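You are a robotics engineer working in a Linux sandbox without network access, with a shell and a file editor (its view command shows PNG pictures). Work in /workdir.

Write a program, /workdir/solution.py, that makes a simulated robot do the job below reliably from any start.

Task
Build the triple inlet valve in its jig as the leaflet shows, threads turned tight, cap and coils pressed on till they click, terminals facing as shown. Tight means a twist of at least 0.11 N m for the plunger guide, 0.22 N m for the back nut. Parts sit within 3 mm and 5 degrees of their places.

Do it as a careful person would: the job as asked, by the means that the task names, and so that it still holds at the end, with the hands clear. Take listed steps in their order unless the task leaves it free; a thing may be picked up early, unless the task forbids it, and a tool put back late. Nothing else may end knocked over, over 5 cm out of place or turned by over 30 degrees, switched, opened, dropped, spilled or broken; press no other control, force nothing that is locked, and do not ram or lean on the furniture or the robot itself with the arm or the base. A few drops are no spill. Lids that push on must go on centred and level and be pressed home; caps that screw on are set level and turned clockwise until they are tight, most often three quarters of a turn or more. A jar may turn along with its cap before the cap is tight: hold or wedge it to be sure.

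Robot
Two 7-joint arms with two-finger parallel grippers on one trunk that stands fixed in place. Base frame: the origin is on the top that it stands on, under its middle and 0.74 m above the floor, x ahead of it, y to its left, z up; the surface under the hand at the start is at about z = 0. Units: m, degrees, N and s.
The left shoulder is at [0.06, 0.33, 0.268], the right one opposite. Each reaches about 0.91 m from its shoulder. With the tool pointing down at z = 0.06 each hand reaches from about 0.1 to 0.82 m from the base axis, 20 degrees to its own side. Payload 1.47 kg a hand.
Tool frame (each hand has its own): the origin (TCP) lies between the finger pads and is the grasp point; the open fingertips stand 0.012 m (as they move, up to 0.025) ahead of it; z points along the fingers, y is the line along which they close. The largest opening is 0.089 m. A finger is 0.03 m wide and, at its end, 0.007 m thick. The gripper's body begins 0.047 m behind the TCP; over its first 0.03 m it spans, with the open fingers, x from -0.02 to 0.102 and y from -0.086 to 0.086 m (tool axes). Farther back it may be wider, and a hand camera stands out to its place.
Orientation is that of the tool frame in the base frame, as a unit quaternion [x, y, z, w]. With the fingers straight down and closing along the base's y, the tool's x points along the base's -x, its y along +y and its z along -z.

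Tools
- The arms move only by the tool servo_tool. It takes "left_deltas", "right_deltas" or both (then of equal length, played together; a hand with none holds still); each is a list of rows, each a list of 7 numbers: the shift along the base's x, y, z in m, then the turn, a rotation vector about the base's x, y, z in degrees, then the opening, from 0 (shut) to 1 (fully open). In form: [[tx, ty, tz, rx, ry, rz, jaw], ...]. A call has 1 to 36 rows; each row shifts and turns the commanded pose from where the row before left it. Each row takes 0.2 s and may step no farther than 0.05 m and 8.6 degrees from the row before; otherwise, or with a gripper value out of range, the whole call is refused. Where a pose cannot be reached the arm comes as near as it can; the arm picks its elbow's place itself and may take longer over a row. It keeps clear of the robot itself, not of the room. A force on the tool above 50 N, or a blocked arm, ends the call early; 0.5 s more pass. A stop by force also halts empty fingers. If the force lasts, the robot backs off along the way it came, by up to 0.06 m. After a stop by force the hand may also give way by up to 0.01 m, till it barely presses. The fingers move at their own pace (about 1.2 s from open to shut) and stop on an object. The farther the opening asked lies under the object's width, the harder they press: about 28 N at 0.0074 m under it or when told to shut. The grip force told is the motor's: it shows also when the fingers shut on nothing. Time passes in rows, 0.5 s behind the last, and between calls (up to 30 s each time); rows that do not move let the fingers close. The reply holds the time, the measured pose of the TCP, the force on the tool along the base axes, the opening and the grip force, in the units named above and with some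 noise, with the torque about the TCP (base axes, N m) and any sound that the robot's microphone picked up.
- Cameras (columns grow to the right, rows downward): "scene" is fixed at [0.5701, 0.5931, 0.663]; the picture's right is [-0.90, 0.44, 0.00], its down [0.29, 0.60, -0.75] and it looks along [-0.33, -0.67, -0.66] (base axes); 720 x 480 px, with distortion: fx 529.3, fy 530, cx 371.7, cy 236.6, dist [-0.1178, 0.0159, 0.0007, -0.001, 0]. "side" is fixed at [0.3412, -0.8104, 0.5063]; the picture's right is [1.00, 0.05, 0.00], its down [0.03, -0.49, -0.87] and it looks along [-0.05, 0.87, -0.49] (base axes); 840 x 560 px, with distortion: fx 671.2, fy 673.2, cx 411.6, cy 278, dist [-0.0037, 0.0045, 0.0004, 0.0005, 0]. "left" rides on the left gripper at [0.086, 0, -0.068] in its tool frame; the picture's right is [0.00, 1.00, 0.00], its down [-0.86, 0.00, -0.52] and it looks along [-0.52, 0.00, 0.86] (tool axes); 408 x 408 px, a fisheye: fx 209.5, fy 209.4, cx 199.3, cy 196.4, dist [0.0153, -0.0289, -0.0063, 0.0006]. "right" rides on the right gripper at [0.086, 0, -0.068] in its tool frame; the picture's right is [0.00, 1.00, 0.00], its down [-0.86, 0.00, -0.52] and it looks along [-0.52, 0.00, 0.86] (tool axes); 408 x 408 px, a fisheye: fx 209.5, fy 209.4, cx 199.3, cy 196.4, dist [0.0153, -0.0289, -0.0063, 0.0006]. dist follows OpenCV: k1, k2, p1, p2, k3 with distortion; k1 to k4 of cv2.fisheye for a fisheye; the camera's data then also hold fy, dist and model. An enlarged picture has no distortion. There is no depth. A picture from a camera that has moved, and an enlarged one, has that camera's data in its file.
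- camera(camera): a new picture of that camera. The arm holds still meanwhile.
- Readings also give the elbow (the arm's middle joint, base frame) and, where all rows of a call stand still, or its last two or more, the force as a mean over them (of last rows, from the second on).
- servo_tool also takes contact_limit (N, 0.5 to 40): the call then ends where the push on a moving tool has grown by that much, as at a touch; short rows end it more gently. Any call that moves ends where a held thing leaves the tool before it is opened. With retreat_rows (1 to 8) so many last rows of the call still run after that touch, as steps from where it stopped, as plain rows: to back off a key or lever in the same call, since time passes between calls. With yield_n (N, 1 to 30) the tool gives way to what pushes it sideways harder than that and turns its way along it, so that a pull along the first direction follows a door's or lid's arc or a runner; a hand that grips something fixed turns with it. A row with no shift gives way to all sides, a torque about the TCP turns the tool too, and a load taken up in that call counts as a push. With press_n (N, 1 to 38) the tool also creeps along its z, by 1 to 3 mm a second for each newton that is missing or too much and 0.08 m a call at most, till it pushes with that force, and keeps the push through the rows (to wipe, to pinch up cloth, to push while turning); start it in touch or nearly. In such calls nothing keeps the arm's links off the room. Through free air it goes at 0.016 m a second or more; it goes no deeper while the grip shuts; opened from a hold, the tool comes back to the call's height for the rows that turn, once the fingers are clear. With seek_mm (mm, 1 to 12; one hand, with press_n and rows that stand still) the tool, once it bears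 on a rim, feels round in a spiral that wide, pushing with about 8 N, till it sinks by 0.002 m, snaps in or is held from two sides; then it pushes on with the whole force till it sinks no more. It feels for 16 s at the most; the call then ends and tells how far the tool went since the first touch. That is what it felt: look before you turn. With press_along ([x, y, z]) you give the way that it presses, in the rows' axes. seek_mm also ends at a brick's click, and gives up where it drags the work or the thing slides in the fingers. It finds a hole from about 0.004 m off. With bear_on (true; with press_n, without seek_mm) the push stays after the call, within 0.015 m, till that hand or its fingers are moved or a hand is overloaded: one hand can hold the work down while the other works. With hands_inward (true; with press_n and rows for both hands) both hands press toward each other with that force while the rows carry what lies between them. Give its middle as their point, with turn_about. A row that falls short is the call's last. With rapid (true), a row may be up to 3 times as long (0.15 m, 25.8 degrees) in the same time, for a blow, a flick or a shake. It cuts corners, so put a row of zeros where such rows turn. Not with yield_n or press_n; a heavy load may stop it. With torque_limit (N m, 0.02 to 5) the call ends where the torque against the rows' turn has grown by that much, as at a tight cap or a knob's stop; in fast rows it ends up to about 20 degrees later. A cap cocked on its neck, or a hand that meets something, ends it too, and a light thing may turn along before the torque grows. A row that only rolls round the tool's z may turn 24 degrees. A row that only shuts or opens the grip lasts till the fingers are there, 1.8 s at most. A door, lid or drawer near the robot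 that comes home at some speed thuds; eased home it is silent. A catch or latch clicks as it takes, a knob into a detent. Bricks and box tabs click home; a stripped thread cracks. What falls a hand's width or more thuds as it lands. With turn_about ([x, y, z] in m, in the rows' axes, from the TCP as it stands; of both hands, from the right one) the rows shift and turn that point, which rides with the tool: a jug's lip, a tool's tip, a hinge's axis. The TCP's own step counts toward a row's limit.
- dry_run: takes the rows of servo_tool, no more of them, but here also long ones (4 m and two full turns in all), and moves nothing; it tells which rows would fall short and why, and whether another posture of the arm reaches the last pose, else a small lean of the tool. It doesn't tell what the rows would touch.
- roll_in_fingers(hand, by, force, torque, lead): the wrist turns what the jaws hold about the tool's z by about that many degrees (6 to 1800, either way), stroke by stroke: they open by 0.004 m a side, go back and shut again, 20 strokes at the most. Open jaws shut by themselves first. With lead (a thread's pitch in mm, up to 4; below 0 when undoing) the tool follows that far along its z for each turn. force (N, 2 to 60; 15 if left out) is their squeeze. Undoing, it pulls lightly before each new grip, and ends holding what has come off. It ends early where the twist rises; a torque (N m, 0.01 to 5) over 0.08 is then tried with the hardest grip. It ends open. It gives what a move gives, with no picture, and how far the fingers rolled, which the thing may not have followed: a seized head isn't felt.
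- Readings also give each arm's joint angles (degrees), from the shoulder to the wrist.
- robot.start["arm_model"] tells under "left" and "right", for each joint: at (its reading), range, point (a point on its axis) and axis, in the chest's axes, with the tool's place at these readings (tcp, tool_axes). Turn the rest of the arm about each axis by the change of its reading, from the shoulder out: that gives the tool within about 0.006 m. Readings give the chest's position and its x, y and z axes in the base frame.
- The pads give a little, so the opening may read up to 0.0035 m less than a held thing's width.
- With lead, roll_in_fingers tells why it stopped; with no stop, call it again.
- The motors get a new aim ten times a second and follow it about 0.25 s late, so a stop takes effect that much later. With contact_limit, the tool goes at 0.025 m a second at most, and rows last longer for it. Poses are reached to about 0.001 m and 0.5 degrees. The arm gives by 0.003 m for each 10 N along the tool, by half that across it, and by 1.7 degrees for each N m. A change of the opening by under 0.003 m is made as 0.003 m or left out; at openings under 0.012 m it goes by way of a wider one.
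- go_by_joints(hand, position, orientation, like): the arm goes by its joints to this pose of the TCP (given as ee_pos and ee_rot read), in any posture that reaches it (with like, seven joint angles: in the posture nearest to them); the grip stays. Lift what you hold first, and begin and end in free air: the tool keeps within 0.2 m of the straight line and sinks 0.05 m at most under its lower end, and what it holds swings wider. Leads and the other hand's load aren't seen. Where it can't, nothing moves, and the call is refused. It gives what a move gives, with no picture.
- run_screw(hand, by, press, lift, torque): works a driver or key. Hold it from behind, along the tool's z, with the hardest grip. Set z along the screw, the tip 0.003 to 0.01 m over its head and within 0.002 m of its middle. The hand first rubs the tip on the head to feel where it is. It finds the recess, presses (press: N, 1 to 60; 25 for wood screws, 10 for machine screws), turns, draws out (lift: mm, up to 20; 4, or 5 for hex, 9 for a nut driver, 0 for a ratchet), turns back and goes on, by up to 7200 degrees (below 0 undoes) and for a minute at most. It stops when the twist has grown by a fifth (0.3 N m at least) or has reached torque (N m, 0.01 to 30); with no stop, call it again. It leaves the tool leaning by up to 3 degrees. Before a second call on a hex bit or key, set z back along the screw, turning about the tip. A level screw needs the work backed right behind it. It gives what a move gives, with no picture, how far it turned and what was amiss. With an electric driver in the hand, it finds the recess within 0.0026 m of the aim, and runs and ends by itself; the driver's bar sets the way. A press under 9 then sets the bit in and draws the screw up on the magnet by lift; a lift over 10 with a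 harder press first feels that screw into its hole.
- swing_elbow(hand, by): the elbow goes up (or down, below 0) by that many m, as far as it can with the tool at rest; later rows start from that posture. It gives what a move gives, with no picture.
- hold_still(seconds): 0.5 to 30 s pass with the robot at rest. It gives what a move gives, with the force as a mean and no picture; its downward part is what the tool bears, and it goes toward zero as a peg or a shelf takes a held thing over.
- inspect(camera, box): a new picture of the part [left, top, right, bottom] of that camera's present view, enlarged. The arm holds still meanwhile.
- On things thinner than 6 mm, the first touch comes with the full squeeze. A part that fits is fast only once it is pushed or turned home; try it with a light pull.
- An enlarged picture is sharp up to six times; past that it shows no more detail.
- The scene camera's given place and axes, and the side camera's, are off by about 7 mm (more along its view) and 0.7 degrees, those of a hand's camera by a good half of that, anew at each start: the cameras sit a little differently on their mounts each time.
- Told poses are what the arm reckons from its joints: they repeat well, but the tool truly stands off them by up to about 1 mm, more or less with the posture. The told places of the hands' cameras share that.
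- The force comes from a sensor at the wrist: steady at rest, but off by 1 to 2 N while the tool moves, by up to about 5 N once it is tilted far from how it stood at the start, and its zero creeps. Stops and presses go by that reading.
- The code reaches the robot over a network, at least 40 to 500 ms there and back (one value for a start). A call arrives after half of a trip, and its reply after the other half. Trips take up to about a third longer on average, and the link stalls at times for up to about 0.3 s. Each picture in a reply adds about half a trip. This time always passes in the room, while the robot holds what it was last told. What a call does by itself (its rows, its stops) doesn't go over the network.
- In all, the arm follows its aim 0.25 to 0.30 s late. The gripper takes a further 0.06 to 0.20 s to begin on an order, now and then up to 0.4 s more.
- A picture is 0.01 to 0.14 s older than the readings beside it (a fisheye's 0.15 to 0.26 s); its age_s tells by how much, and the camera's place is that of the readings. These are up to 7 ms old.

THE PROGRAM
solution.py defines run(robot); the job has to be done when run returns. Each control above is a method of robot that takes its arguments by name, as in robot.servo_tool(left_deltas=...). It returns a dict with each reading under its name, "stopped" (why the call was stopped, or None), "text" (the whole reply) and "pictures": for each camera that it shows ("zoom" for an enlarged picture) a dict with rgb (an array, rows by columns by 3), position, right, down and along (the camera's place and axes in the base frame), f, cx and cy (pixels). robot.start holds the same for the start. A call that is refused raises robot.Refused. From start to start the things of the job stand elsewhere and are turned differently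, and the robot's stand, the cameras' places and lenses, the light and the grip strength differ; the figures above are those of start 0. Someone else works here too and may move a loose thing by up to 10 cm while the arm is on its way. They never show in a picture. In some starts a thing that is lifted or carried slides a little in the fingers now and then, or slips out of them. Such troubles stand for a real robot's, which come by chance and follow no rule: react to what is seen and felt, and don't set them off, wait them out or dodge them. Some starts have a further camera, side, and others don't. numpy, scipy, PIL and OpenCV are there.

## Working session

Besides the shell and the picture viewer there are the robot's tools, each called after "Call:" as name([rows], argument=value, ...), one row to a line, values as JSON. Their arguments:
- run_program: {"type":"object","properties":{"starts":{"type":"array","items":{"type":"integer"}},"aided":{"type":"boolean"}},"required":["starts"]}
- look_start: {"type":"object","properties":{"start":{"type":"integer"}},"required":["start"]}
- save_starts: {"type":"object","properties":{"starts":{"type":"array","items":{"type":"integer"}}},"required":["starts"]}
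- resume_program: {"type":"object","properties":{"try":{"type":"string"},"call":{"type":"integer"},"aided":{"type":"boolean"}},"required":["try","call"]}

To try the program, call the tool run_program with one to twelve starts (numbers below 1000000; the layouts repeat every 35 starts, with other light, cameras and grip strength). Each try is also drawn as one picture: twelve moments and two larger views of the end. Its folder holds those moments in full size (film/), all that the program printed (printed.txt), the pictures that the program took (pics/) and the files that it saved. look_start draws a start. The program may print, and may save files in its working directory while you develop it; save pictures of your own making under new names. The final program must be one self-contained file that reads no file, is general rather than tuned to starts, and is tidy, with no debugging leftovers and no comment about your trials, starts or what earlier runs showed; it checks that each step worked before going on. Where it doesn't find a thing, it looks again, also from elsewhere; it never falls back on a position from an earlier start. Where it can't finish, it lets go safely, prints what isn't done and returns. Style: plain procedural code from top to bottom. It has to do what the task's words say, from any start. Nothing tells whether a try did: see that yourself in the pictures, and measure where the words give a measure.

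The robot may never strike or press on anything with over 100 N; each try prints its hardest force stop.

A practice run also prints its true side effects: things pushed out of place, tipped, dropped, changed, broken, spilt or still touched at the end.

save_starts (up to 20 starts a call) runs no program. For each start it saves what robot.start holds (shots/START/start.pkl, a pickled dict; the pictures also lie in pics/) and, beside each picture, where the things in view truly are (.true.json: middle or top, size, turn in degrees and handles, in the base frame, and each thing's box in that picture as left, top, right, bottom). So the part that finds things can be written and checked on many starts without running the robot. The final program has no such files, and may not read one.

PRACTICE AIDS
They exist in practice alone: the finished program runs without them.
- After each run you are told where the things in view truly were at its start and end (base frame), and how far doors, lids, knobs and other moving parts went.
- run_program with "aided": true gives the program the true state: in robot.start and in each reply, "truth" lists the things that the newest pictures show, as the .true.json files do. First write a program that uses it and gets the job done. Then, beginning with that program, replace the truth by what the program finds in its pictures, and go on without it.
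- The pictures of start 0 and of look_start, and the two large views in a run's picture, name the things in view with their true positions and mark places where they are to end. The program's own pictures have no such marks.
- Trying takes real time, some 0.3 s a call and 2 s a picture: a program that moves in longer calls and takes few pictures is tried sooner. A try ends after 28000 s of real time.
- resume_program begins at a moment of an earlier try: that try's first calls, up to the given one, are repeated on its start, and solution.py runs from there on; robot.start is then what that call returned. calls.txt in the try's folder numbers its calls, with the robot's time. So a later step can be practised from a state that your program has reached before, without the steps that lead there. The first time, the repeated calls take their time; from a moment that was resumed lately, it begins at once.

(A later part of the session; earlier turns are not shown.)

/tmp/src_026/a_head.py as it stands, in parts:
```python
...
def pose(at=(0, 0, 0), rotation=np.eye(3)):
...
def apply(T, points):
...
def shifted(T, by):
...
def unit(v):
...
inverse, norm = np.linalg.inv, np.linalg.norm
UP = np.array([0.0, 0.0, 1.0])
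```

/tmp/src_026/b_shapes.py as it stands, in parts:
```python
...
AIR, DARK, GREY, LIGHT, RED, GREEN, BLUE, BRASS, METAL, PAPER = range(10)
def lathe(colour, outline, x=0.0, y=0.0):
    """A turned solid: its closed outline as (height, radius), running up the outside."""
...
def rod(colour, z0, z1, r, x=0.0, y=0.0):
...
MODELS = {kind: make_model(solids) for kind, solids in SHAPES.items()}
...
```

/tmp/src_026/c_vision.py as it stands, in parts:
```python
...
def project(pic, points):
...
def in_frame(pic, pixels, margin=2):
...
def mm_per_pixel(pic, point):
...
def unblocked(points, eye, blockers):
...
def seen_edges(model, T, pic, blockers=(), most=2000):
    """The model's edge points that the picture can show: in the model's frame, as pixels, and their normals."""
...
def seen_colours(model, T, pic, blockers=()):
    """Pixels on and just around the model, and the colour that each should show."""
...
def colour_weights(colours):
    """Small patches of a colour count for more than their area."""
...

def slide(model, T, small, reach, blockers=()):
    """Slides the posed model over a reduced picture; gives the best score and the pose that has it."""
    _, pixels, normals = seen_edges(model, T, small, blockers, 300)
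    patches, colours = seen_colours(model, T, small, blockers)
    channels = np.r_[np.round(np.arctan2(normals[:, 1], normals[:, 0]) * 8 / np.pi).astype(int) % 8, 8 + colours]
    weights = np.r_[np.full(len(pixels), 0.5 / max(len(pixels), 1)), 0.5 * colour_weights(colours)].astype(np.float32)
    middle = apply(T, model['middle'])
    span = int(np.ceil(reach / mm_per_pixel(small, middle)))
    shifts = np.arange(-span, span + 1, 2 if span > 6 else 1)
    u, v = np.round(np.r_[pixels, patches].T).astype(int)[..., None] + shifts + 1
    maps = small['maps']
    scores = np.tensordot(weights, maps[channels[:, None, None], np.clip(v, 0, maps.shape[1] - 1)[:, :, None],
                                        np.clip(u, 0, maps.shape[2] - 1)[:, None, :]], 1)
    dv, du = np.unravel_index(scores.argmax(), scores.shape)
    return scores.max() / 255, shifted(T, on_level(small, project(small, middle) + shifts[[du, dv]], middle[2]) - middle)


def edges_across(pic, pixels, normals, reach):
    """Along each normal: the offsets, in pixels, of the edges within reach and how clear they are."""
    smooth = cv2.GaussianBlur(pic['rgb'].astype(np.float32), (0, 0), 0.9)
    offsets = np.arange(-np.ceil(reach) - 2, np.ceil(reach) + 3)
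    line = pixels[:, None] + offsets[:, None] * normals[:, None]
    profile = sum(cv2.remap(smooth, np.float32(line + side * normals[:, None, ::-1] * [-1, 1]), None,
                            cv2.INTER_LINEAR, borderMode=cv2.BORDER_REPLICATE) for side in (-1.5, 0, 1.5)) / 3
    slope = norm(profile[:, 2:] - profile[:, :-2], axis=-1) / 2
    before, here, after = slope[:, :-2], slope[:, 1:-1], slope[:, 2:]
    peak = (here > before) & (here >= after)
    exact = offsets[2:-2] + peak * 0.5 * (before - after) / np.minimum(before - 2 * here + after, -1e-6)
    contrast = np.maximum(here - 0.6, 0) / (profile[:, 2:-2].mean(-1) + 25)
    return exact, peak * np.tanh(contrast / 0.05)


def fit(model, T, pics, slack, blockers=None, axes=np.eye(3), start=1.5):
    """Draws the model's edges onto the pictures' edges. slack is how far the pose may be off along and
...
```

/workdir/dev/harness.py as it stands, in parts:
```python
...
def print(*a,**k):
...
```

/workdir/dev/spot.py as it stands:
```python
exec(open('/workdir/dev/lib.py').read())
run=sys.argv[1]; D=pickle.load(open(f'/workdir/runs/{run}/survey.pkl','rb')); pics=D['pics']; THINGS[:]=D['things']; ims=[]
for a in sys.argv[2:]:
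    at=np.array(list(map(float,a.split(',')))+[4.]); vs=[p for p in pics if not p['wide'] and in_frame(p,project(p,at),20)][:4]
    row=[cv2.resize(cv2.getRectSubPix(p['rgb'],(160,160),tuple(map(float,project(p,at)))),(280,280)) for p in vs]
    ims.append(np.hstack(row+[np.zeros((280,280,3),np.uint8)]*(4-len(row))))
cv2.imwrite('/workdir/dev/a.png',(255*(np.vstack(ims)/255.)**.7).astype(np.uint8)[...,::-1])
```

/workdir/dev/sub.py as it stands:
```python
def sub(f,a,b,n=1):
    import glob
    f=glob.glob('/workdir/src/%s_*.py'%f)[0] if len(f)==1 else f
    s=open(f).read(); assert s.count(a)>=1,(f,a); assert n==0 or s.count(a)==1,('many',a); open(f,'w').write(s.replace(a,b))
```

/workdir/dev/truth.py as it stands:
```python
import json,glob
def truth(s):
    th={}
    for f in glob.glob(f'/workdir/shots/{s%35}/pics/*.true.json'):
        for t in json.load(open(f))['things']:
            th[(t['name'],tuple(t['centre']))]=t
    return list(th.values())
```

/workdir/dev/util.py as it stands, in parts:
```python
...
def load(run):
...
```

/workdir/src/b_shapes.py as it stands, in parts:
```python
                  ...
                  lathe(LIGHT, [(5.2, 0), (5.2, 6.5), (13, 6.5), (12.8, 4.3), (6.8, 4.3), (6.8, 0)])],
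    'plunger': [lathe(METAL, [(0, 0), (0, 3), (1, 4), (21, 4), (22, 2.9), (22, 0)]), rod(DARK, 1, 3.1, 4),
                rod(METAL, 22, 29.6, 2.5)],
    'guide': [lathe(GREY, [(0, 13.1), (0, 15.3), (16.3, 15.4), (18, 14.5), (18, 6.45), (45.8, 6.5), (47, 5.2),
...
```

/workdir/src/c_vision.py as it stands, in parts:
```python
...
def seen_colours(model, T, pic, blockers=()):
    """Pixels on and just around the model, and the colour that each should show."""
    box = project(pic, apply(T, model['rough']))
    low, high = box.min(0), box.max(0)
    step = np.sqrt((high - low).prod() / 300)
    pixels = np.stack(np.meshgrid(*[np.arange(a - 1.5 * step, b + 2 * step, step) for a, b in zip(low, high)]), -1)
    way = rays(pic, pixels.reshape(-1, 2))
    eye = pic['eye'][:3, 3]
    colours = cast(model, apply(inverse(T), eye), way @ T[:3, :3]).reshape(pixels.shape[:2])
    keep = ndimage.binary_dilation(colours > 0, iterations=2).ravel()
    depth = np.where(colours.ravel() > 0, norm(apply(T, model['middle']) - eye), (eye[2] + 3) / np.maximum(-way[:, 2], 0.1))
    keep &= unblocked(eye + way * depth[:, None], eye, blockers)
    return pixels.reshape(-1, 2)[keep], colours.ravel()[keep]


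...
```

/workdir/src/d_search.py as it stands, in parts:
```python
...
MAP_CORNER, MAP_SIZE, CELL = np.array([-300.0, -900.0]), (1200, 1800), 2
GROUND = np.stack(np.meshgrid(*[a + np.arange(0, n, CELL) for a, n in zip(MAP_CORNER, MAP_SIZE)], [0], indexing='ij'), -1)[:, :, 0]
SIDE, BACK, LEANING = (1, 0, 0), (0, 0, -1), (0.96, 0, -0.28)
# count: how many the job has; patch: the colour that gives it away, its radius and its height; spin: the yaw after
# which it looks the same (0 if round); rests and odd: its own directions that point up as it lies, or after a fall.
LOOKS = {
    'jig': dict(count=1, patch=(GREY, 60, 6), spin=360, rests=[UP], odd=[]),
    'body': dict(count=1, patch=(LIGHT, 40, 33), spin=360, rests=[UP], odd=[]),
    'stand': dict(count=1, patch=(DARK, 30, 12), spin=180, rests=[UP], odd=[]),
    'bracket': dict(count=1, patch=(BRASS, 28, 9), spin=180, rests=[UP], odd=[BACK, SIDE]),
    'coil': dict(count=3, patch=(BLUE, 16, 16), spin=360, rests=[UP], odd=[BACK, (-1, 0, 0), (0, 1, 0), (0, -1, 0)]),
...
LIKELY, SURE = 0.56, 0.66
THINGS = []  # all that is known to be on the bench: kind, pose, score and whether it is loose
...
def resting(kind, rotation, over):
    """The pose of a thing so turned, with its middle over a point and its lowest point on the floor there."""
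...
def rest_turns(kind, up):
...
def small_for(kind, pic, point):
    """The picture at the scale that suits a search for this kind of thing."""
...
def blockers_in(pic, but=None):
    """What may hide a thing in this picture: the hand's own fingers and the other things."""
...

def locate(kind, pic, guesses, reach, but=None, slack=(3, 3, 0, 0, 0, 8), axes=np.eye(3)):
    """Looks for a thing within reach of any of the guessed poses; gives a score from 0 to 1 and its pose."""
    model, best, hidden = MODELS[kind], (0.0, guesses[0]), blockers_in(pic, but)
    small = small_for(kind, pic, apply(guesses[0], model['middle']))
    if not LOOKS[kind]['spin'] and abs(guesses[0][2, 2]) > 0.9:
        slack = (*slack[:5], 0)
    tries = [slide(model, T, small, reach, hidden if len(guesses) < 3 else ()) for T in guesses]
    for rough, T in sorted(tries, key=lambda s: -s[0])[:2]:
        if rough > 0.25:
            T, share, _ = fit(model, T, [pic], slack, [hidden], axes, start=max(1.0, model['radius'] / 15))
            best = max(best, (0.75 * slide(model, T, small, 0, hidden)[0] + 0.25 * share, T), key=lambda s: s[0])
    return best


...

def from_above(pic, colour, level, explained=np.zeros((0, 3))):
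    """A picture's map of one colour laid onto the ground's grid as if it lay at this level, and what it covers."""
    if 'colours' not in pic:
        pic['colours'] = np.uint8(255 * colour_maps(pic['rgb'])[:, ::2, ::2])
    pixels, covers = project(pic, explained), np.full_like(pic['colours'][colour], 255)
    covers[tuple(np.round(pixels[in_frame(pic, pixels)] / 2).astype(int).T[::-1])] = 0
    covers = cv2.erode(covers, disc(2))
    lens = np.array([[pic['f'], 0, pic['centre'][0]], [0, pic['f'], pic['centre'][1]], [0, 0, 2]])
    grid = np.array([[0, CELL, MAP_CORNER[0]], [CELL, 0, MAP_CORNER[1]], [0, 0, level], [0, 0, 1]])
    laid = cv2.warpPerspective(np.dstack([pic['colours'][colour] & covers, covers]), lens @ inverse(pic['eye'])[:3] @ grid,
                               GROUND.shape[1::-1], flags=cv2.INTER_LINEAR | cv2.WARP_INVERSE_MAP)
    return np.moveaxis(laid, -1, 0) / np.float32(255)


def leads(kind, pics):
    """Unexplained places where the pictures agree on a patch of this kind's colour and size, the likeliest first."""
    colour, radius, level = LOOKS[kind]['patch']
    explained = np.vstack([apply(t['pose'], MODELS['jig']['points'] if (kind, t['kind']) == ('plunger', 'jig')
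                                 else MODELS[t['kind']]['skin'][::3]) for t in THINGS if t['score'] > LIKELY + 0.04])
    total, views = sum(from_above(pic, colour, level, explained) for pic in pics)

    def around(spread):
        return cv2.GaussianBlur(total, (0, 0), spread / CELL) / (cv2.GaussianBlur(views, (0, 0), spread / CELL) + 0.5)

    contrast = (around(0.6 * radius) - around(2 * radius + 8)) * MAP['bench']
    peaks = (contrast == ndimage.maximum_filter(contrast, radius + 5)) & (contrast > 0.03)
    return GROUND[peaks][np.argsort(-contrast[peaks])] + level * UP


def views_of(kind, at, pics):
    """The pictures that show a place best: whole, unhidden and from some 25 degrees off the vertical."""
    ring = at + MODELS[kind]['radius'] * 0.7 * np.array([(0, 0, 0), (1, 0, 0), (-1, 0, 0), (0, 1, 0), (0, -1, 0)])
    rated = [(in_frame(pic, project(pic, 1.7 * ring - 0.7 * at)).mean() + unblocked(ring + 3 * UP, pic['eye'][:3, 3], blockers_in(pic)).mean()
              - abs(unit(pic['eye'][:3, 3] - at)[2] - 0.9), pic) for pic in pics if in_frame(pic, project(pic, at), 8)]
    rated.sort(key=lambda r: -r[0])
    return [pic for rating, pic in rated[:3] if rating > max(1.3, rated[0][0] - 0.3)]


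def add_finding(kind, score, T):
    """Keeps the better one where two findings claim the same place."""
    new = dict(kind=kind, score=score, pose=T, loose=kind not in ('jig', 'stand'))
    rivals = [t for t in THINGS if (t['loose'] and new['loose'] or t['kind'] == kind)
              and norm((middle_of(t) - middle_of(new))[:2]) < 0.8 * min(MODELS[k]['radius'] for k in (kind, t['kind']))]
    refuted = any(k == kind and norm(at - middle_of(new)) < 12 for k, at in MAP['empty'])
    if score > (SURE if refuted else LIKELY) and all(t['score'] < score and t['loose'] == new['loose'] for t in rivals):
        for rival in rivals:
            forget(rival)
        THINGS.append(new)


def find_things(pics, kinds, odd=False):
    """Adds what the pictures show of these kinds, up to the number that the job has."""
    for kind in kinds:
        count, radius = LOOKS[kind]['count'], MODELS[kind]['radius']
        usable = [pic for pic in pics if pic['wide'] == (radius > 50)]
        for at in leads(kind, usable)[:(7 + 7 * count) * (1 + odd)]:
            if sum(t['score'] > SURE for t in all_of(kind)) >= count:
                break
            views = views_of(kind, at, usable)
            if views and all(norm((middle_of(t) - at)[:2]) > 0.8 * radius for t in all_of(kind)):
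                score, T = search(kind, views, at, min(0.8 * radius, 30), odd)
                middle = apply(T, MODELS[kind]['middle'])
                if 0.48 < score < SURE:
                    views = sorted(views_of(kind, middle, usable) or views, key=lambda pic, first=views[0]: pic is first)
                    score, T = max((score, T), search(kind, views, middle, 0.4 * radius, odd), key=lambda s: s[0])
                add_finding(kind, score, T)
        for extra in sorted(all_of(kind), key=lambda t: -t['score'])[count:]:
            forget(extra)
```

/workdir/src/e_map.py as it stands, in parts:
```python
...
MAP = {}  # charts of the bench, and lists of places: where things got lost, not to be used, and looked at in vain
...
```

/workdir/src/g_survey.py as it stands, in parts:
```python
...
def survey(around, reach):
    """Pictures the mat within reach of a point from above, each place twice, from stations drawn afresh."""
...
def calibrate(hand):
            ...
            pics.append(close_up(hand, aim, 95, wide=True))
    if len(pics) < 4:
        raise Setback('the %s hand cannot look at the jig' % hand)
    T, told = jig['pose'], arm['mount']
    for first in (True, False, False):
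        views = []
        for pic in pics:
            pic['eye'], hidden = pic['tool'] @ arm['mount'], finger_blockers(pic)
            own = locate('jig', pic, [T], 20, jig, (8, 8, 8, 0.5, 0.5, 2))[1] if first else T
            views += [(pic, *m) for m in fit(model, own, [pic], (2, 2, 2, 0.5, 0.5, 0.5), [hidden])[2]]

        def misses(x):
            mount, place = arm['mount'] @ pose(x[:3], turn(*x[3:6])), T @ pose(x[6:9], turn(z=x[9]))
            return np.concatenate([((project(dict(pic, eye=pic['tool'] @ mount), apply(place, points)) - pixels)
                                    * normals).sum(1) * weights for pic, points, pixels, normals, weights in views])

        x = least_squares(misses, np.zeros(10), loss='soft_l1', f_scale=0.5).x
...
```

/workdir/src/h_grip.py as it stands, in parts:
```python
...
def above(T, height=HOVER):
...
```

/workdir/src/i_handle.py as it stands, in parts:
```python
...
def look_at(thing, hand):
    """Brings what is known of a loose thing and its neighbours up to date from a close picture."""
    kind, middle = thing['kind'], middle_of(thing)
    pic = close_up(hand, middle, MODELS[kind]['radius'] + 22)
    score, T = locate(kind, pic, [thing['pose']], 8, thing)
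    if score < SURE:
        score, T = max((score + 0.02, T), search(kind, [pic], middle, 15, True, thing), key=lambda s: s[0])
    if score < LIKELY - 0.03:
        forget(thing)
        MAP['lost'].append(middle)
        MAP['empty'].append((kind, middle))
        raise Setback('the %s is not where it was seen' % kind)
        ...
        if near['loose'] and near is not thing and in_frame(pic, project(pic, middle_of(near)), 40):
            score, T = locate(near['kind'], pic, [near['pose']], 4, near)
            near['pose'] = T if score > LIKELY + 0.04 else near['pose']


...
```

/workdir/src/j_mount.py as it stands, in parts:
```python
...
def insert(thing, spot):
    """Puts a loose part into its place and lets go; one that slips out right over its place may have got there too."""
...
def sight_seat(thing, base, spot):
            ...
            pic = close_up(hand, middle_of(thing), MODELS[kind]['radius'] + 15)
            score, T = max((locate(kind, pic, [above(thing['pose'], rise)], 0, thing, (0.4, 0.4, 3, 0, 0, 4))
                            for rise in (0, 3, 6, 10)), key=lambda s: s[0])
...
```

View /workdir/dev/a.png

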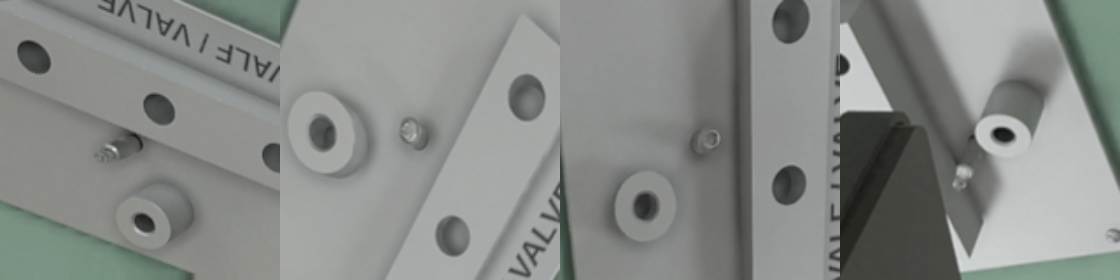

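```bash
cd /workdir; cat > dev/pl2.py <<'EOF'
exec(open('/workdir/dev/lib.py').read())
from truth import truth
EXTRA={12:[(134,156,15)]}
def true_pl(s): return [np.array(t['centre'])*1000 for t in truth(s) if t['name']=='valve plunger']+[np.array(e,float) for e in EXTRA.get(s%35,[])]
def load_run(run):
    D=pickle.load(open(f'/workdir/runs/{run}/survey.pkl','rb')); pics=[p for p in D['pics'] if not p['wide']]; THINGS[:]=[t for t in D['things'] if t['kind']!='plunger']
    MAP.update(D['map']); MAP['empty']=[]; return pics,int(run.split('start')[1])
RUNS=['026_start9','026_start11','026_start12','026_start17','026_start33','028_start1','028_start8','028_start11','028_start22','028_start30','028_start33']
EOF
cat > /tmp/d.py <<'EOF'
exec(open('/workdir/dev/pl2.py').read())
rows=[]
for run in RUNS[:3]+RUNS[5:7]+RUNS[8:10]:
    pics,s=load_run(run); row=[]
    for c in true_pl(s):
        vs=[p for p in pics if in_frame(p,project(p,c),25) and unblocked(c[None],p['eye'][:3,3],blockers_in(p))[0]]
        print(run,c,len(vs),[int(np.degrees(np.arccos(unit(p['eye'][:3,3]-c)[2]))) for p in vs],'%.2f'%mm_per_pixel(vs[0],c))
        vs=vs[:4]
        row+=[cv2.resize(cv2.getRectSubPix(p['rgb'],(90,90),tuple(map(float,project(p,c)))),(135,135)) for p in vs]+[np.zeros((135,135,3),np.uint8)]*(4-len(vs))
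    rows.append(np.hstack(row+[np.zeros((135,135,3),np.uint8)]*(12-len(row))))
cv2.imwrite('/workdir/dev/a.png',(255*(np.vstack(rows)/255.)**.8).astype(np.uint8)[...,::-1])
EOF
python3 /tmp/d.py
```

```text
026_start9 [206. 448.  15.] 4 [36, 24, 25, 28] 0.72
026_start9 [419.  46.  21.] 5 [16, 42, 47, 39, 27] 0.75
026_start9 [ 66. 244.  15.] 4 [33, 46, 33, 31] 0.76
026_start11 [164. 311.  15.] 7 [26, 20, 29, 33, 26, 35, 35] 0.73
026_start11 [226. -31.  15.] 4 [31, 22, 29, 31] 0.65
026_start11 [ 90. -28.  15.] 6 [40, 28, 28, 38, 3, 3] 0.75
026_start12 [ 187. -105.   15.] 4 [23, 19, 15, 22] 0.63
026_start12 [ 299. -106.    4.] 7 [12, 23, 27, 27, 2, 2, 33] 0.60
026_start12 [134. 156.  15.] 4 [29, 29, 19, 20] 0.66
028_start1 [271. 478.  15.] 6 [32, 16, 16, 18, 31, 26] 0.68
028_start1 [329. 276.  15.] 5 [13, 15, 40, 23, 17] 0.77
028_start1 [391. 463.  15.] 4 [22, 36, 40, 28] 0.79
028_start8 [120. 409.  15.] 4 [29, 42, 35, 44] 0.76
028_start8 [166. 432.  15.] 7 [38, 23, 26, 40, 31, 31, 46] 0.67
028_start8 [138. 264.  15.] 4 [34, 31, 28, 31] 0.67
028_start22 [183. 182.  15.] 3 [4, 20, 49] 0.69
028_start22 [385. -19.  21.] 7 [33, 9, 8, 45, 33, 34, 3] 0.79
028_start22 [273.  48.  15.] 7 [18, 11, 11, 24, 11, 42, 38] 0.71
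028_start30 [308. 201.   4.] 7 [10, 32, 14, 25, 36, 28, 27] 0.72
028_start30 [210. 221.  15.] 6 [5, 24, 22, 34, 31, 26] 0.66
028_start30 [231. 285.  15.] 8 [7, 30, 12, 27, 30, 33, 23, 33] 0.73
```

View /workdir/dev/a.png

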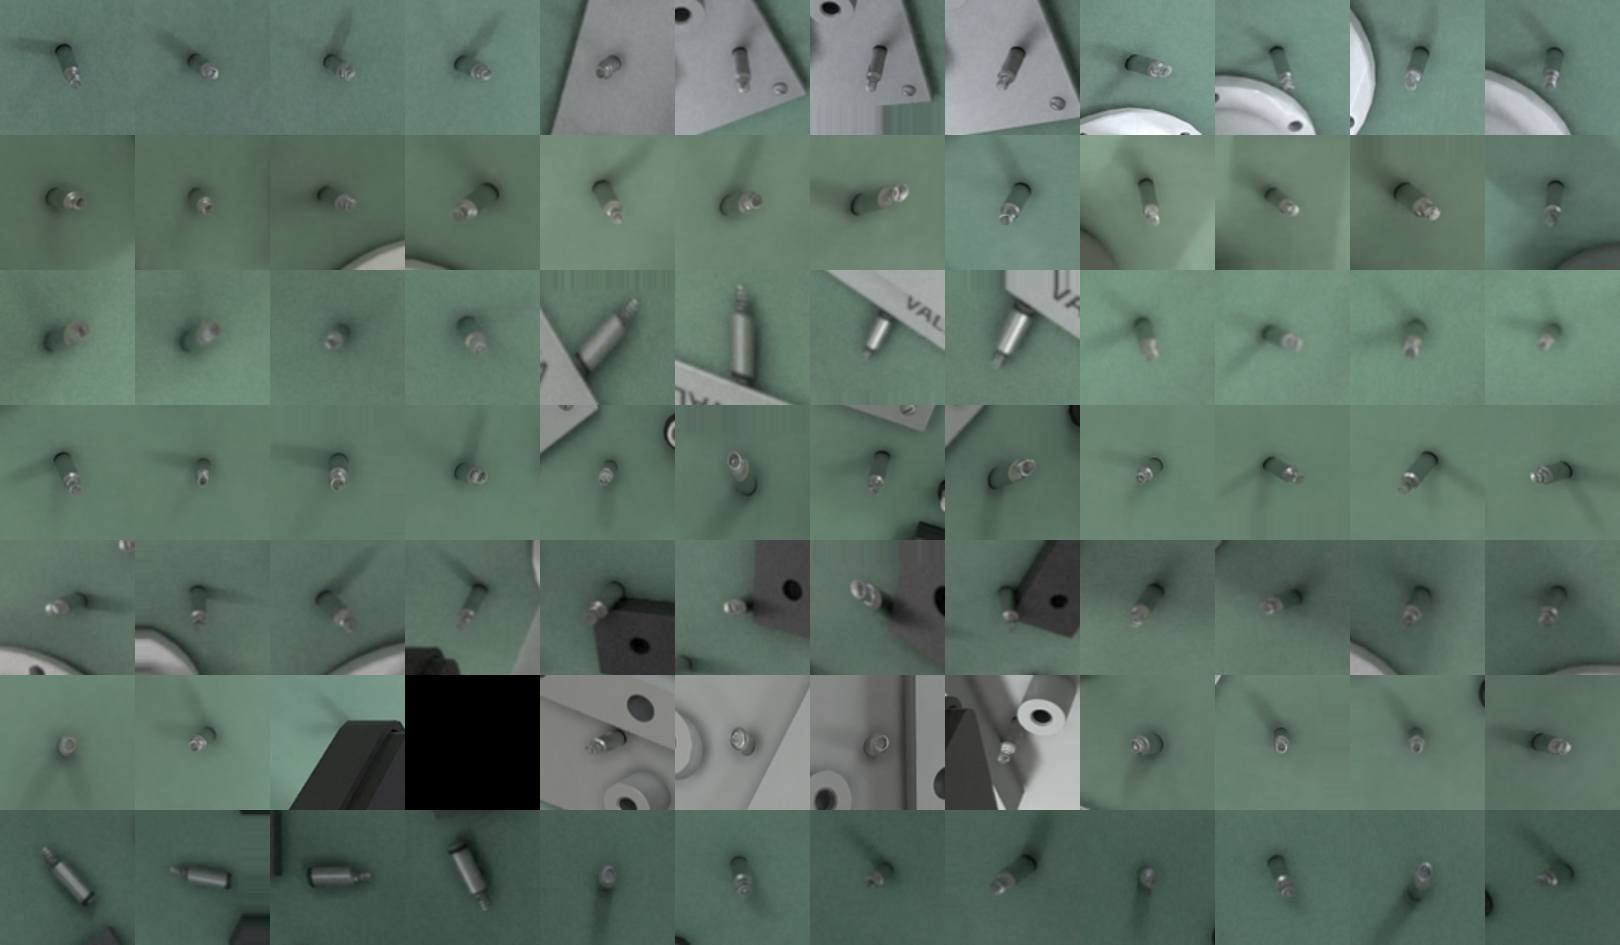

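```bash
cd /workdir; cp -r src /tmp/src_028; cat > /tmp/ed4.py <<'EOF'
import sys; sys.path.insert(0,'/workdir/dev')
from sub import sub
s=open('/workdir/src/c_vision.py').read()
a=s.index("def slide("); b=s.index("def edges_across")
s=s[:a]+'''def agreement(model, T, small, blockers, shifts):
    """How well a reduced picture shows the model's edges and colours, with the model moved by each of the shifts."""
    _, pixels, normals = seen_edges(model, T, small, blockers, 300)
    patches, colours = seen_colours(model, T, small, blockers)
    channels = np.r_[np.round(np.arctan2(normals[:, 1], normals[:, 0]) * 8 / np.pi).astype(int) % 8, 8 + colours]
    weights = np.r_[np.full(len(pixels), 0.5 / max(len(pixels), 1)), 0.5 * colour_weights(colours)].astype(np.float32)
    middle, maps = apply(T, model['middle']), small['maps']
    moved = np.float32(project(small, middle + shifts) - project(small, middle) + 1.5)
    u, v = (np.float32(np.r_[pixels, patches].T)[..., None] + moved.T[:, None]).astype(np.int32)
    return weights @ maps[channels[:, None], np.clip(v, 0, maps.shape[1] - 1), np.clip(u, 0, maps.shape[2] - 1)] / 255


def slide(model, T, smalls, reach, blockers):
    """Slides the posed model over the ground; gives the best score that the pictures agree on and the pose that has it."""
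    step = max(model['radius'] / 26, min(model['radius'] / 13, reach / 6))
    along = step * np.arange(-int(reach / step), int(reach / step) + 1)
    shifts = np.stack(np.meshgrid(along, along, [0.0]), -1).reshape(-1, 3)
    scores = np.mean([agreement(model, T, small, hidden, shifts) for small, hidden in zip(smalls, blockers)], 0)
    return scores.max(), shifted(T, shifts[scores.argmax()])


'''+s[b:]
open('/workdir/src/c_vision.py','w').write(s)
s=open('/workdir/src/d_search.py').read()
a=s.index("def locate("); b=s.index("def from_above")
s=s[:a]+'''def locate(kind, pic, guess, reach, but=None, slack=(3, 3, 0, 0, 0, 8)):
    """Looks for a thing within reach of a guessed pose; gives a score from 0 to 1 and its pose."""
    model, hidden = MODELS[kind], [blockers_in(pic, but)]
    small = [small_for(kind, pic, apply(guess, model['middle']))]
    if not LOOKS[kind]['spin'] and abs(guess[2, 2]) > 0.9:
        slack = (*slack[:5], 0)
    if reach:
        guess = slide(model, guess, small, reach, hidden)[1]
    T, share, _ = fit(model, guess, [pic], slack, hidden, start=max(1.0, model['radius'] / 15))
    return 0.75 * slide(model, T, small, 0, hidden)[0] + 0.25 * share, T


def search(kind, pics, near, reach, odd=False, but=None):
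    """The best of all the ways in which a thing of this kind may lie near a point, in one and the same place
    in all the pictures. A mostly hidden finding counts for less."""
    model, found, play = MODELS[kind], [(0.0, pose(near))], max(1.0, MODELS[kind]['radius'] / 20)
    smalls, hidden = [small_for(kind, pic, near) for pic in pics], [blockers_in(pic, but) for pic in pics]
    for ups, doubt in ((LOOKS[kind]['rests'], 0.0), (LOOKS[kind]['odd'] if odd else [], 0.02)):
        for up in ups:
            guesses, within = [resting(kind, R, near) for R in rest_turns(kind, up)], reach
            if len(guesses) > 1:
                tries = sorted((slide(model, T, smalls[:1], reach, [()]) for T in guesses), key=lambda s: -s[0])
                guesses, within = [T for _, T in tries[:3]], 4 * play
            tries = sorted((slide(model, T, smalls, within, hidden) for T in guesses), key=lambda s: -s[0])
            for T in [T for rough, T in tries[:2] if rough > max(0.3, tries[0][0] - 0.04)]:
                finds = [locate(kind, pic, T, play, but, (play, play, 0, 0, 0, 8)) for pic in pics]
                T = pose(np.mean([T[:3, 3] for _, T in finds], 0), max(finds, key=lambda s: s[0])[1][:3, :3])
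                seen = np.mean([unblocked(apply(T, model['rough'][::8]), pic['eye'][:3, 3], h).mean() for pic, h in zip(pics, hidden)])
                found.append((np.mean([score for score, _ in finds]) * min(1, 0.55 + 0.75 * seen) - doubt, T))
    return max(found, key=lambda s: s[0])


'''+s[b:]
s=s.replace("rated[:3] if rating","rated[:5 if kind == 'plunger' else 3] if rating")
open('/workdir/src/d_search.py','w').write(s)
sub('g',"locate('jig', pic, [T], 20,","locate('jig', pic, T, 20,")
sub('i',"locate(kind, pic, [thing['pose']], 8, thing)","locate(kind, pic, thing['pose'], 8, thing)")
sub('i',"locate(near['kind'], pic, [near['pose']], 4, near)","locate(near['kind'], pic, near['pose'], 4, near)")
sub('j',"locate(kind, pic, [above(thing['pose'], rise)], 0,","locate(kind, pic, above(thing['pose'], rise), 0,")
sub('b',"""rod(DARK, 1, 3.1, 4),
                rod(METAL, 22, 29.6, 2.5)],""","""rod(DARK, 1, 3.1, 4),
                lathe(GREY, [(21, 0), (21, 4), (22, 2.9), (22, 2.5), (29.6, 2.5), (29.6, 0)])],""")
sub('b',"lathe(METAL, [(0, 0), (0, 3), (1, 4), (21, 4), (22, 2.9), (22, 0)])","lathe(METAL, [(0, 0), (0, 3), (1, 4), (21, 4), (21, 0)])")
EOF
python3 /tmp/ed4.py; cat >> dev/pl2.py <<'EOF'
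import zlib,base64
def cal_pics(run):
    s=pickle.loads(zlib.decompress(base64.b85decode(open(sorted(glob.glob(f'/workdir/runs/{run}/state_[01].txt'))[-1]).read().split(' ',1)[1]))); out=[]
    for f in sorted(glob.glob(f'/workdir/runs/{run}/cu_*.pkl'))[:22]:
        p=pickle.load(open(f,'rb'))
        if p['wide']: p['eye']=p['tool']@s['arm'][p['hand']]['mount']; out.append(p)
    return out
EOF
cat > dev/pl3.py <<'EOF'
exec(open('/workdir/dev/pl2.py').read())
for run in RUNS[int(sys.argv[1])::2]:
    pics,s=load_run(run); pics+=cal_pics(run); tr=true_pl(s); t0=time.time(); res=[]
    for rank,at in enumerate(leads('plunger',pics)[:28]):
        vs=views_of('plunger',at,pics)
        if vs:
            sc,T=search('plunger',vs,at,12); m=apply(T,MODELS['plunger']['middle']); d=min(norm((m-c)[:2]) for c in tr)
            res.append((sc,rank,d,m,T[2,2],len(vs),T))
    res.sort(key=lambda r:-r[0]); pickle.dump(res,open(f'runs/{run}/plres.pkl','wb'))
    print(run,'%.0fs'%(time.time()-t0),' '.join(('T%.2f#%d/%.0f' %r[:3] if r[2]<6 else 'f%.2f#%d@%d,%d'%(r[0],r[1],r[3][0],r[3][1]))+'L'*int(r[4]<.5)+'v%d'%r[5] for r in res[:6]),flush=True)
EOF
(python3 dev/pl3.py 0 > /tmp/a.txt 2>&1 & python3 dev/pl3.py 1 > /tmp/b.txt 2>&1; wait); cat /tmp/a.txt /tmp/b.txt
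```

```text
026_start9 45s T0.76#5/0v5 T0.70#1/1v4 T0.69#0/1v4 f0.64#19@184,162v5 f0.51#12@123,-338Lv5 f0.50#20@447,-138Lv4
026_start12 39s f0.75#16@370,25v5 T0.65#4/1v5 T0.63#0/2v5 T0.57#7/2Lv5 f0.55#8@252,-256Lv2 f0.55#23@363,108v5
026_start33 29s T0.70#25/2v4 T0.67#17/0v5 T0.64#2/2v3 f0.59#18@68,246v3 f0.56#20@68,245v3 f0.52#0@140,-1Lv5
028_start8 36s T0.66#2/1v4 T0.65#9/1v5 T0.64#0/1v5 f0.55#3@237,598v5 f0.51#8@355,14Lv5 f0.51#16@43,25Lv2
028_start22 37s T0.70#1/0v5 T0.69#6/1v4 f0.58#4@221,-367v5 f0.55#3@256,3v5 f0.55#14@80,87v4 f0.55#20@188,-42v4
028_start33 28s T0.70#17/1v4 T0.67#11/1v5 T0.65#3/1v3 f0.54#19@125,-332Lv3 f0.51#12@334,-54Lv5 f0.49#0@139,-2Lv5
026_start11 41s T0.69#1/1v5 T0.66#0/1v5 T0.65#5/1v5 f0.62#13@411,157v5 f0.53#2@279,-305Lv5 f0.52#4@176,418Lv4
026_start17 38s T0.72#7/1v5 T0.66#0/1v5 T0.64#2/1v5 f0.55#6@355,336v5 f0.52#1@47,-181Lv5 f0.50#8@97,-381Lv5
028_start1 31s T0.72#1/1v5 T0.69#12/0v5 T0.68#0/0v5 f0.55#7@157,462v5 f0.53#16@13,366v2 f0.50#5@124,-327Lv4
028_start11 36s T0.70#3/0v5 T0.69#2/1v5 T0.66#0/1v5 f0.55#8@202,-98v5 f0.55#21@91,278v5 f0.52#27@123,-337v5
028_start30 38s T0.68#2/1v5 T0.65#3/1v5 T0.57#14/2Lv5 f0.54#1@213,337v5 f0.53#13@309,39Lv5 f0.53#16@14,373Lv2
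```

```bash
cd /workdir; python3 dev/spot.py 026_start12 370,25; cp dev/a.png dev/b.png; cat > /tmp/d.py <<'EOF'
exec(open('/workdir/dev/pl2.py').read())
for run in RUNS[int(sys.argv[1])::2]:
    pics,s=load_run(run); pics+=cal_pics(run); tr=true_pl(s)
    explained = np.vstack([apply(t['pose'], MODELS['jig']['points'] if t['kind']=='jig' else MODELS[t['kind']]['skin'][::3]) for t in THINGS if t['score'] > LIKELY + 0.04])
    def con(colour,level,radius,ex=explained):
        total, views = sum(from_above(pic, colour, level, ex) for pic in pics)
        around=lambda spread: cv2.GaussianBlur(total, (0, 0), spread / CELL) / (cv2.GaussianBlur(views, (0, 0), spread / CELL) + 0.5)
        return (around(0.6 * radius) - around(2 * radius + 8)) * MAP['bench']
    def ranks(c):
        peaks = (c == ndimage.maximum_filter(c, 10)) & (c > 0.01); L=GROUND[peaks][np.argsort(-c[peaks])]; v=np.sort(-c[peaks])
        return ' '.join(str(next((k for k,l in enumerate(L) if norm((l-t)[:2])<(7 if t[2]>8 else 12)),'-'))+'L'*int(t[2]<8)+'P'*int(t[2]>18) for t in tr)
    t0=time.time(); M={z:con(METAL,z,3) for z in (8,16,24)}; G=con(GREY,24,3); G5=con(GREY,5,5); M5=con(METAL,5,5)
    print(run,'| min',ranks(np.min(list(M.values()),0)),'| min8,24',ranks(np.minimum(M[8],M[24])),'| 8,G',ranks(np.minimum(M[8],np.maximum(G,M[24]))),'| sum',ranks(np.min(list(M.values()),0)+0.3*G),'| G5',ranks(G5),'| G5M5',ranks(np.minimum(G5,M5)),'%.0f'%(time.time()-t0),flush=True)
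EOF
(python3 /tmp/d.py 0 > /tmp/a.txt 2>&1 & python3 /tmp/d.py 1 > /tmp/b.txt 2>&1; wait); cat /tmp/a.txt /tmp/b.txt
```

```text
026_start9 | min 16 0P - | min8,24 16 0P - | 8,G 0 2P 1 | sum 1 0P 2 | G5 - -P - | G5M5 - -P - 25
026_start12 | min - -L 0 | min8,24 - -L 0 | 8,G 1 -L 0 | sum 6 -L 0 | G5 48 0L - | G5M5 44 0L - 22
026_start33 | min 41 12 - | min8,24 44 12 - | 8,G 7 4 0 | sum 6 3 0 | G5 - 70 51 | G5M5 - 50 34 27
028_start8 | min 31 35 46 | min8,24 31 38 54 | 8,G 0 2 1 | sum 0 2 3 | G5 - - - | G5M5 - - - 22
028_start22 | min 7 3P 8 | min8,24 7 4P 8 | 8,G 1 6P 0 | sum 2 5P 0 | G5 - -P - | G5M5 - -P - 19
028_start33 | min 63 1 - | min8,24 65 1 - | 8,G 5 2 1 | sum 6 0 1 | G5 - - 53 | G5M5 - - 30 6
026_start11 | min 5 9 - | min8,24 5 9 - | 8,G 0 1 2 | sum 0 1 2 | G5 - - - | G5M5 - - - 22
026_start17 | min 20 2 25 | min8,24 21 2 25 | 8,G 0 1 6 | sum 1 0 2 | G5 40 20 - | G5M5 23 8 - 24
028_start1 | min 8 34 5 | min8,24 8 37 5 | 8,G 1 6 0 | sum 1 5 0 | G5 23 - - | G5M5 21 - - 25
028_start11 | min 16 10 - | min8,24 20 10 17 | 8,G 0 1 2 | sum 1 0 2 | G5 - - - | G5M5 - - - 18
028_start30 | min 100L 20 9 | min8,24 102L 20 10 | 8,G 106L 1 0 | sum 66L 1 0 | G5 0L - - | G5M5 0L - - 25
```

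View /workdir/dev/b.png

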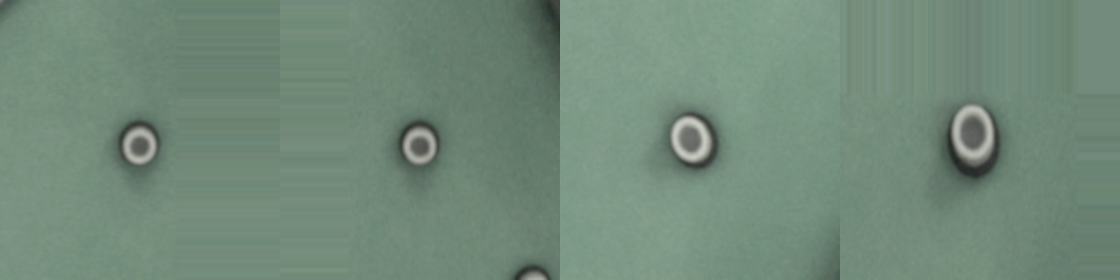

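```bash
cd /workdir; cat > /tmp/ed5.py <<'EOF'
import sys,re; sys.path.insert(0,'/workdir/dev')
from sub import sub
s=open('/workdir/src/d_search.py').read()
s=re.sub(r"patch=\((\w+), (\d+), (\d+)\)",r"patches=[(\2, {\3: \1})]",s)
s=s.replace("""    'plunger': dict(count=3, patches=[(5, {6: METAL})], spin=0, rests=[UP, SIDE], odd=[]),""",
"""    'plunger': dict(count=3, spin=0, rests=[UP, SIDE], odd=[],
                    patches=[(3, {8: METAL, 24: GREY}), (5, {5: GREY}), (3, {8: METAL, 24: METAL}), (5, {9: METAL})]),""")
s=s.replace("""# count: how many the job has; patch: the colour that gives it away, its radius and its height; spin: the yaw after
# which it looks the same (0 if round); rests and odd: its own directions that point up as it lies, or after a fall.""",
"""# count: how many the job has; patches: what gives it away, each a radius and the colours at some heights; spin: the yaw
# after which it looks the same (0 if round); rests and odd: its own directions that point up as it lies, or after a fall.""")
a=s.index("def leads("); b=s.index("def views_of")
s=s[:a]+'''def leads(kind, pics):
    """Unexplained places where the pictures agree on a patch of this kind's colour and size, the likeliest first."""
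    explained = np.vstack([apply(t['pose'], MODELS['jig']['points'] if (kind, t['kind']) == ('plunger', 'jig')
                                 else MODELS[t['kind']]['skin'][::3]) for t in THINGS if t['score'] > LIKELY + 0.04])
    found = []
    for radius, colours in LOOKS[kind]['patches']:
        contrast = np.float32(MAP['bench'])
        for level, colour in colours.items():
            total, views = sum(from_above(pic, colour, level, explained) for pic in pics)
            near, wide = [cv2.GaussianBlur(total, (0, 0), spread / CELL) / (cv2.GaussianBlur(views, (0, 0), spread / CELL) + 0.5)
                          for spread in (0.6 * radius, 2 * radius + 8)]
            contrast = np.minimum(contrast, near - wide)
        peaks = (contrast == ndimage.maximum_filter(contrast, radius + 6)) & (contrast > 0.02)
        found += enumerate(GROUND[peaks][np.argsort(-contrast[peaks])] + min(colours) * UP)
    places = np.array([at for _, at in sorted(found, key=lambda f: f[0])][:100])
    return [at for k, at in enumerate(places) if (norm((places[:k] - at)[:, :2], axis=1) > 5).all()]


'''+s[b:]
s=s.replace("all(t['score'] < score and","all(t['score'] < min(score, SURE + 0.04) and")
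s=s.replace("usable = [pic for pic in pics if pic['wide'] == (radius > 50)]","usable = [pic for pic in pics if pic['wide'] in (radius > 50, None)]")
open('/workdir/src/d_search.py','w').write(s)
sub('c',"""    keep = ndimage.binary_dilation(colours > 0""","""    if model is MODELS['plunger'] and T[2, 2] < 0.5:  # steel looks grey where it faces up
        colours = np.select([colours == METAL, colours == GREY], [GREY, METAL], colours)
    keep = ndimage.binary_dilation(colours > 0""")
EOF
python3 /tmp/ed5.py; (python3 dev/pl3.py 0 > /tmp/a.txt 2>&1 & python3 dev/pl3.py 1 > /tmp/b.txt 2>&1; wait); cat /tmp/a.txt /tmp/b.txt
```

```text
Traceback (most recent call last):
  File "/workdir/dev/pl3.py", line 7, in <module>
    sc,T=search('plunger',vs,at,12); m=apply(T,MODELS['plunger']['middle']); d=min(norm((m-c)[:2]) for c in tr)
         ~~~~~~^^^^^^^^^^^^^^^^^^^^
  File "/workdir/src/d_search.py", line 119, in search
    tries = sorted((slide(model, T, smalls[:1], reach, [()]) for T in guesses), key=lambda s: -s[0])
  File "/workdir/src/d_search.py", line 119, in <genexpr>
    tries = sorted((slide(model, T, smalls[:1], reach, [()]) for T in guesses), key=lambda s: -s[0])
                    ~~~~~^^^^^^^^^^^^^^^^^^^^^^^^^^^^^^^^^^^
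  File "/workdir/src/c_vision.py", line 142, in slide
    scores = np.mean([agreement(model, T, small, hidden, shifts) for small, hidden in zip(smalls, blockers)], 0)
                      ~~~~~~~~~^^^^^^^^^^^^^^^^^^^^^^^^^^^^^^^^^
  File "/workdir/src/c_vision.py", line 128, in agreement
    patches, colours = seen_colours(model, T, small, blockers)
                       ~~~~~~~~~~~~^^^^^^^^^^^^^^^^^^^^^^^^^^^
  File "/workdir/src/c_vision.py", line 112, in seen_colours
    colours = np.select([colours == METAL, colours == GREY], [GREY, METAL], colours)
TypeError: Cannot cast array data from dtype('int64') to dtype('uint8') according to the rule 'same_kind'
Traceback (most recent call last):
  File "/workdir/dev/pl3.py", line 7, in <module>
    sc,T=search('plunger',vs,at,12); m=apply(T,MODELS['plunger']['middle']); d=min(norm((m-c)[:2]) for c in tr)
         ~~~~~~^^^^^^^^^^^^^^^^^^^^
  File "/workdir/src/d_search.py", line 119, in search
    tries = sorted((slide(model, T, smalls[:1], reach, [()]) for T in guesses), key=lambda s: -s[0])
  File "/workdir/src/d_search.py", line 119, in <genexpr>
    tries = sorted((slide(model, T, smalls[:1], reach, [()]) for T in guesses), key=lambda s: -s[0])
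                    ~~~~~^^^^^^^^^^^^^^^^^^^^^^^^^^^^^^^^^^^
  File "/workdir/src/c_vision.py", line 142, in slide
    scores = np.mean([agreement(model, T, small, hidden, shifts) for small, hidden in zip(smalls, blockers)], 0)
                      ~~~~~~~~~^^^^^^^^^^^^^^^^^^^^^^^^^^^^^^^^^
  File "/workdir/src/c_vision.py", line 128, in agreement
    patches, colours = seen_colours(model, T, small, blockers)
                       ~~~~~~~~~~~~^^^^^^^^^^^^^^^^^^^^^^^^^^^
  File "/workdir/src/c_vision.py", line 112, in seen_colours
    colours = np.select([colours == METAL, colours == GREY], [GREY, METAL], colours)
TypeError: Cannot cast array data from dtype('int64') to dtype('uint8') according to the rule 'same_kind'
```

```bash
cd /workdir; sed -i "s/\[GREY, METAL\], colours)/[GREY, METAL], np.int64(colours))/" src/c_vision.py; (python3 dev/pl3.py 0 > /tmp/a.txt 2>&1 & python3 dev/pl3.py 1 > /tmp/b.txt 2>&1; wait); cat /tmp/a.txt /tmp/b.txt | tail -12
```

```text
026_start9 51s T0.76#2/0v5 T0.70#3/1v4 T0.69#0/1v4 f0.51#19@434,191Lv5 f0.50#27@331,62Lv5 f0.50#26@125,-329v5
026_start12 50s f0.75#21@370,25v5 T0.65#2/1v5 T0.63#0/2v5 T0.57#22/0Lv5 T0.57#1/1Lv5 f0.52#20@328,-147Lv5
026_start33 48s T0.70#6/2v4 T0.67#4/0v5 T0.65#0/2v3 f0.53#18@11,-293v2 f0.50#14@383,302Lv5 f0.49#19@124,335v5
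028_start8 44s T0.66#3/1v4 T0.65#6/1v5 T0.64#0/1v5 f0.55#23@236,599v5 f0.50#11@432,253Lv5 f0.48#22@354,17Lv5
028_start22 65s T0.75#17/0v5 T0.70#0/0v5 T0.69#4/1v4 f0.58#20@221,-367v5 f0.57#6@79,88v4 f0.55#19@122,333v5
028_start33 34s T0.70#7/1v4 T0.67#4/1v5 T0.65#19/1v3 T0.65#0/1v3 f0.48#13@-18,527v3 f0.47#20@383,306Lv5
026_start11 46s T0.69#3/1v5 T0.67#5/0v5 T0.66#0/1v5 T0.65#6/1v5 f0.56#24@278,17Lv5 f0.49#22@224,102v5
026_start17 54s T0.72#7/1v5 T0.66#0/1v5 T0.64#3/0v5 f0.50#14@338,-55Lv5 f0.48#20@434,234Lv5 f0.48#26@247,6Lv5
028_start1 50s T0.72#0/1v5 T0.69#6/0v5 T0.68#3/0v5 f0.48#4@319,241Lv5 f0.48#20@318,185Lv5 f0.48#9@110,9v5
028_start11 54s T0.70#7/0v5 T0.69#3/1v5 T0.66#0/1v5 f0.56#21@278,18Lv5 f0.49#11@377,4Lv5 f0.48#5@218,-179v5
028_start30 51s T0.68#4/1v5 T0.65#0/1v5 T0.60#1/1Lv5 f0.54#21@214,337v5 f0.50#20@321,-278v5 f0.49#3@320,-278v5
```

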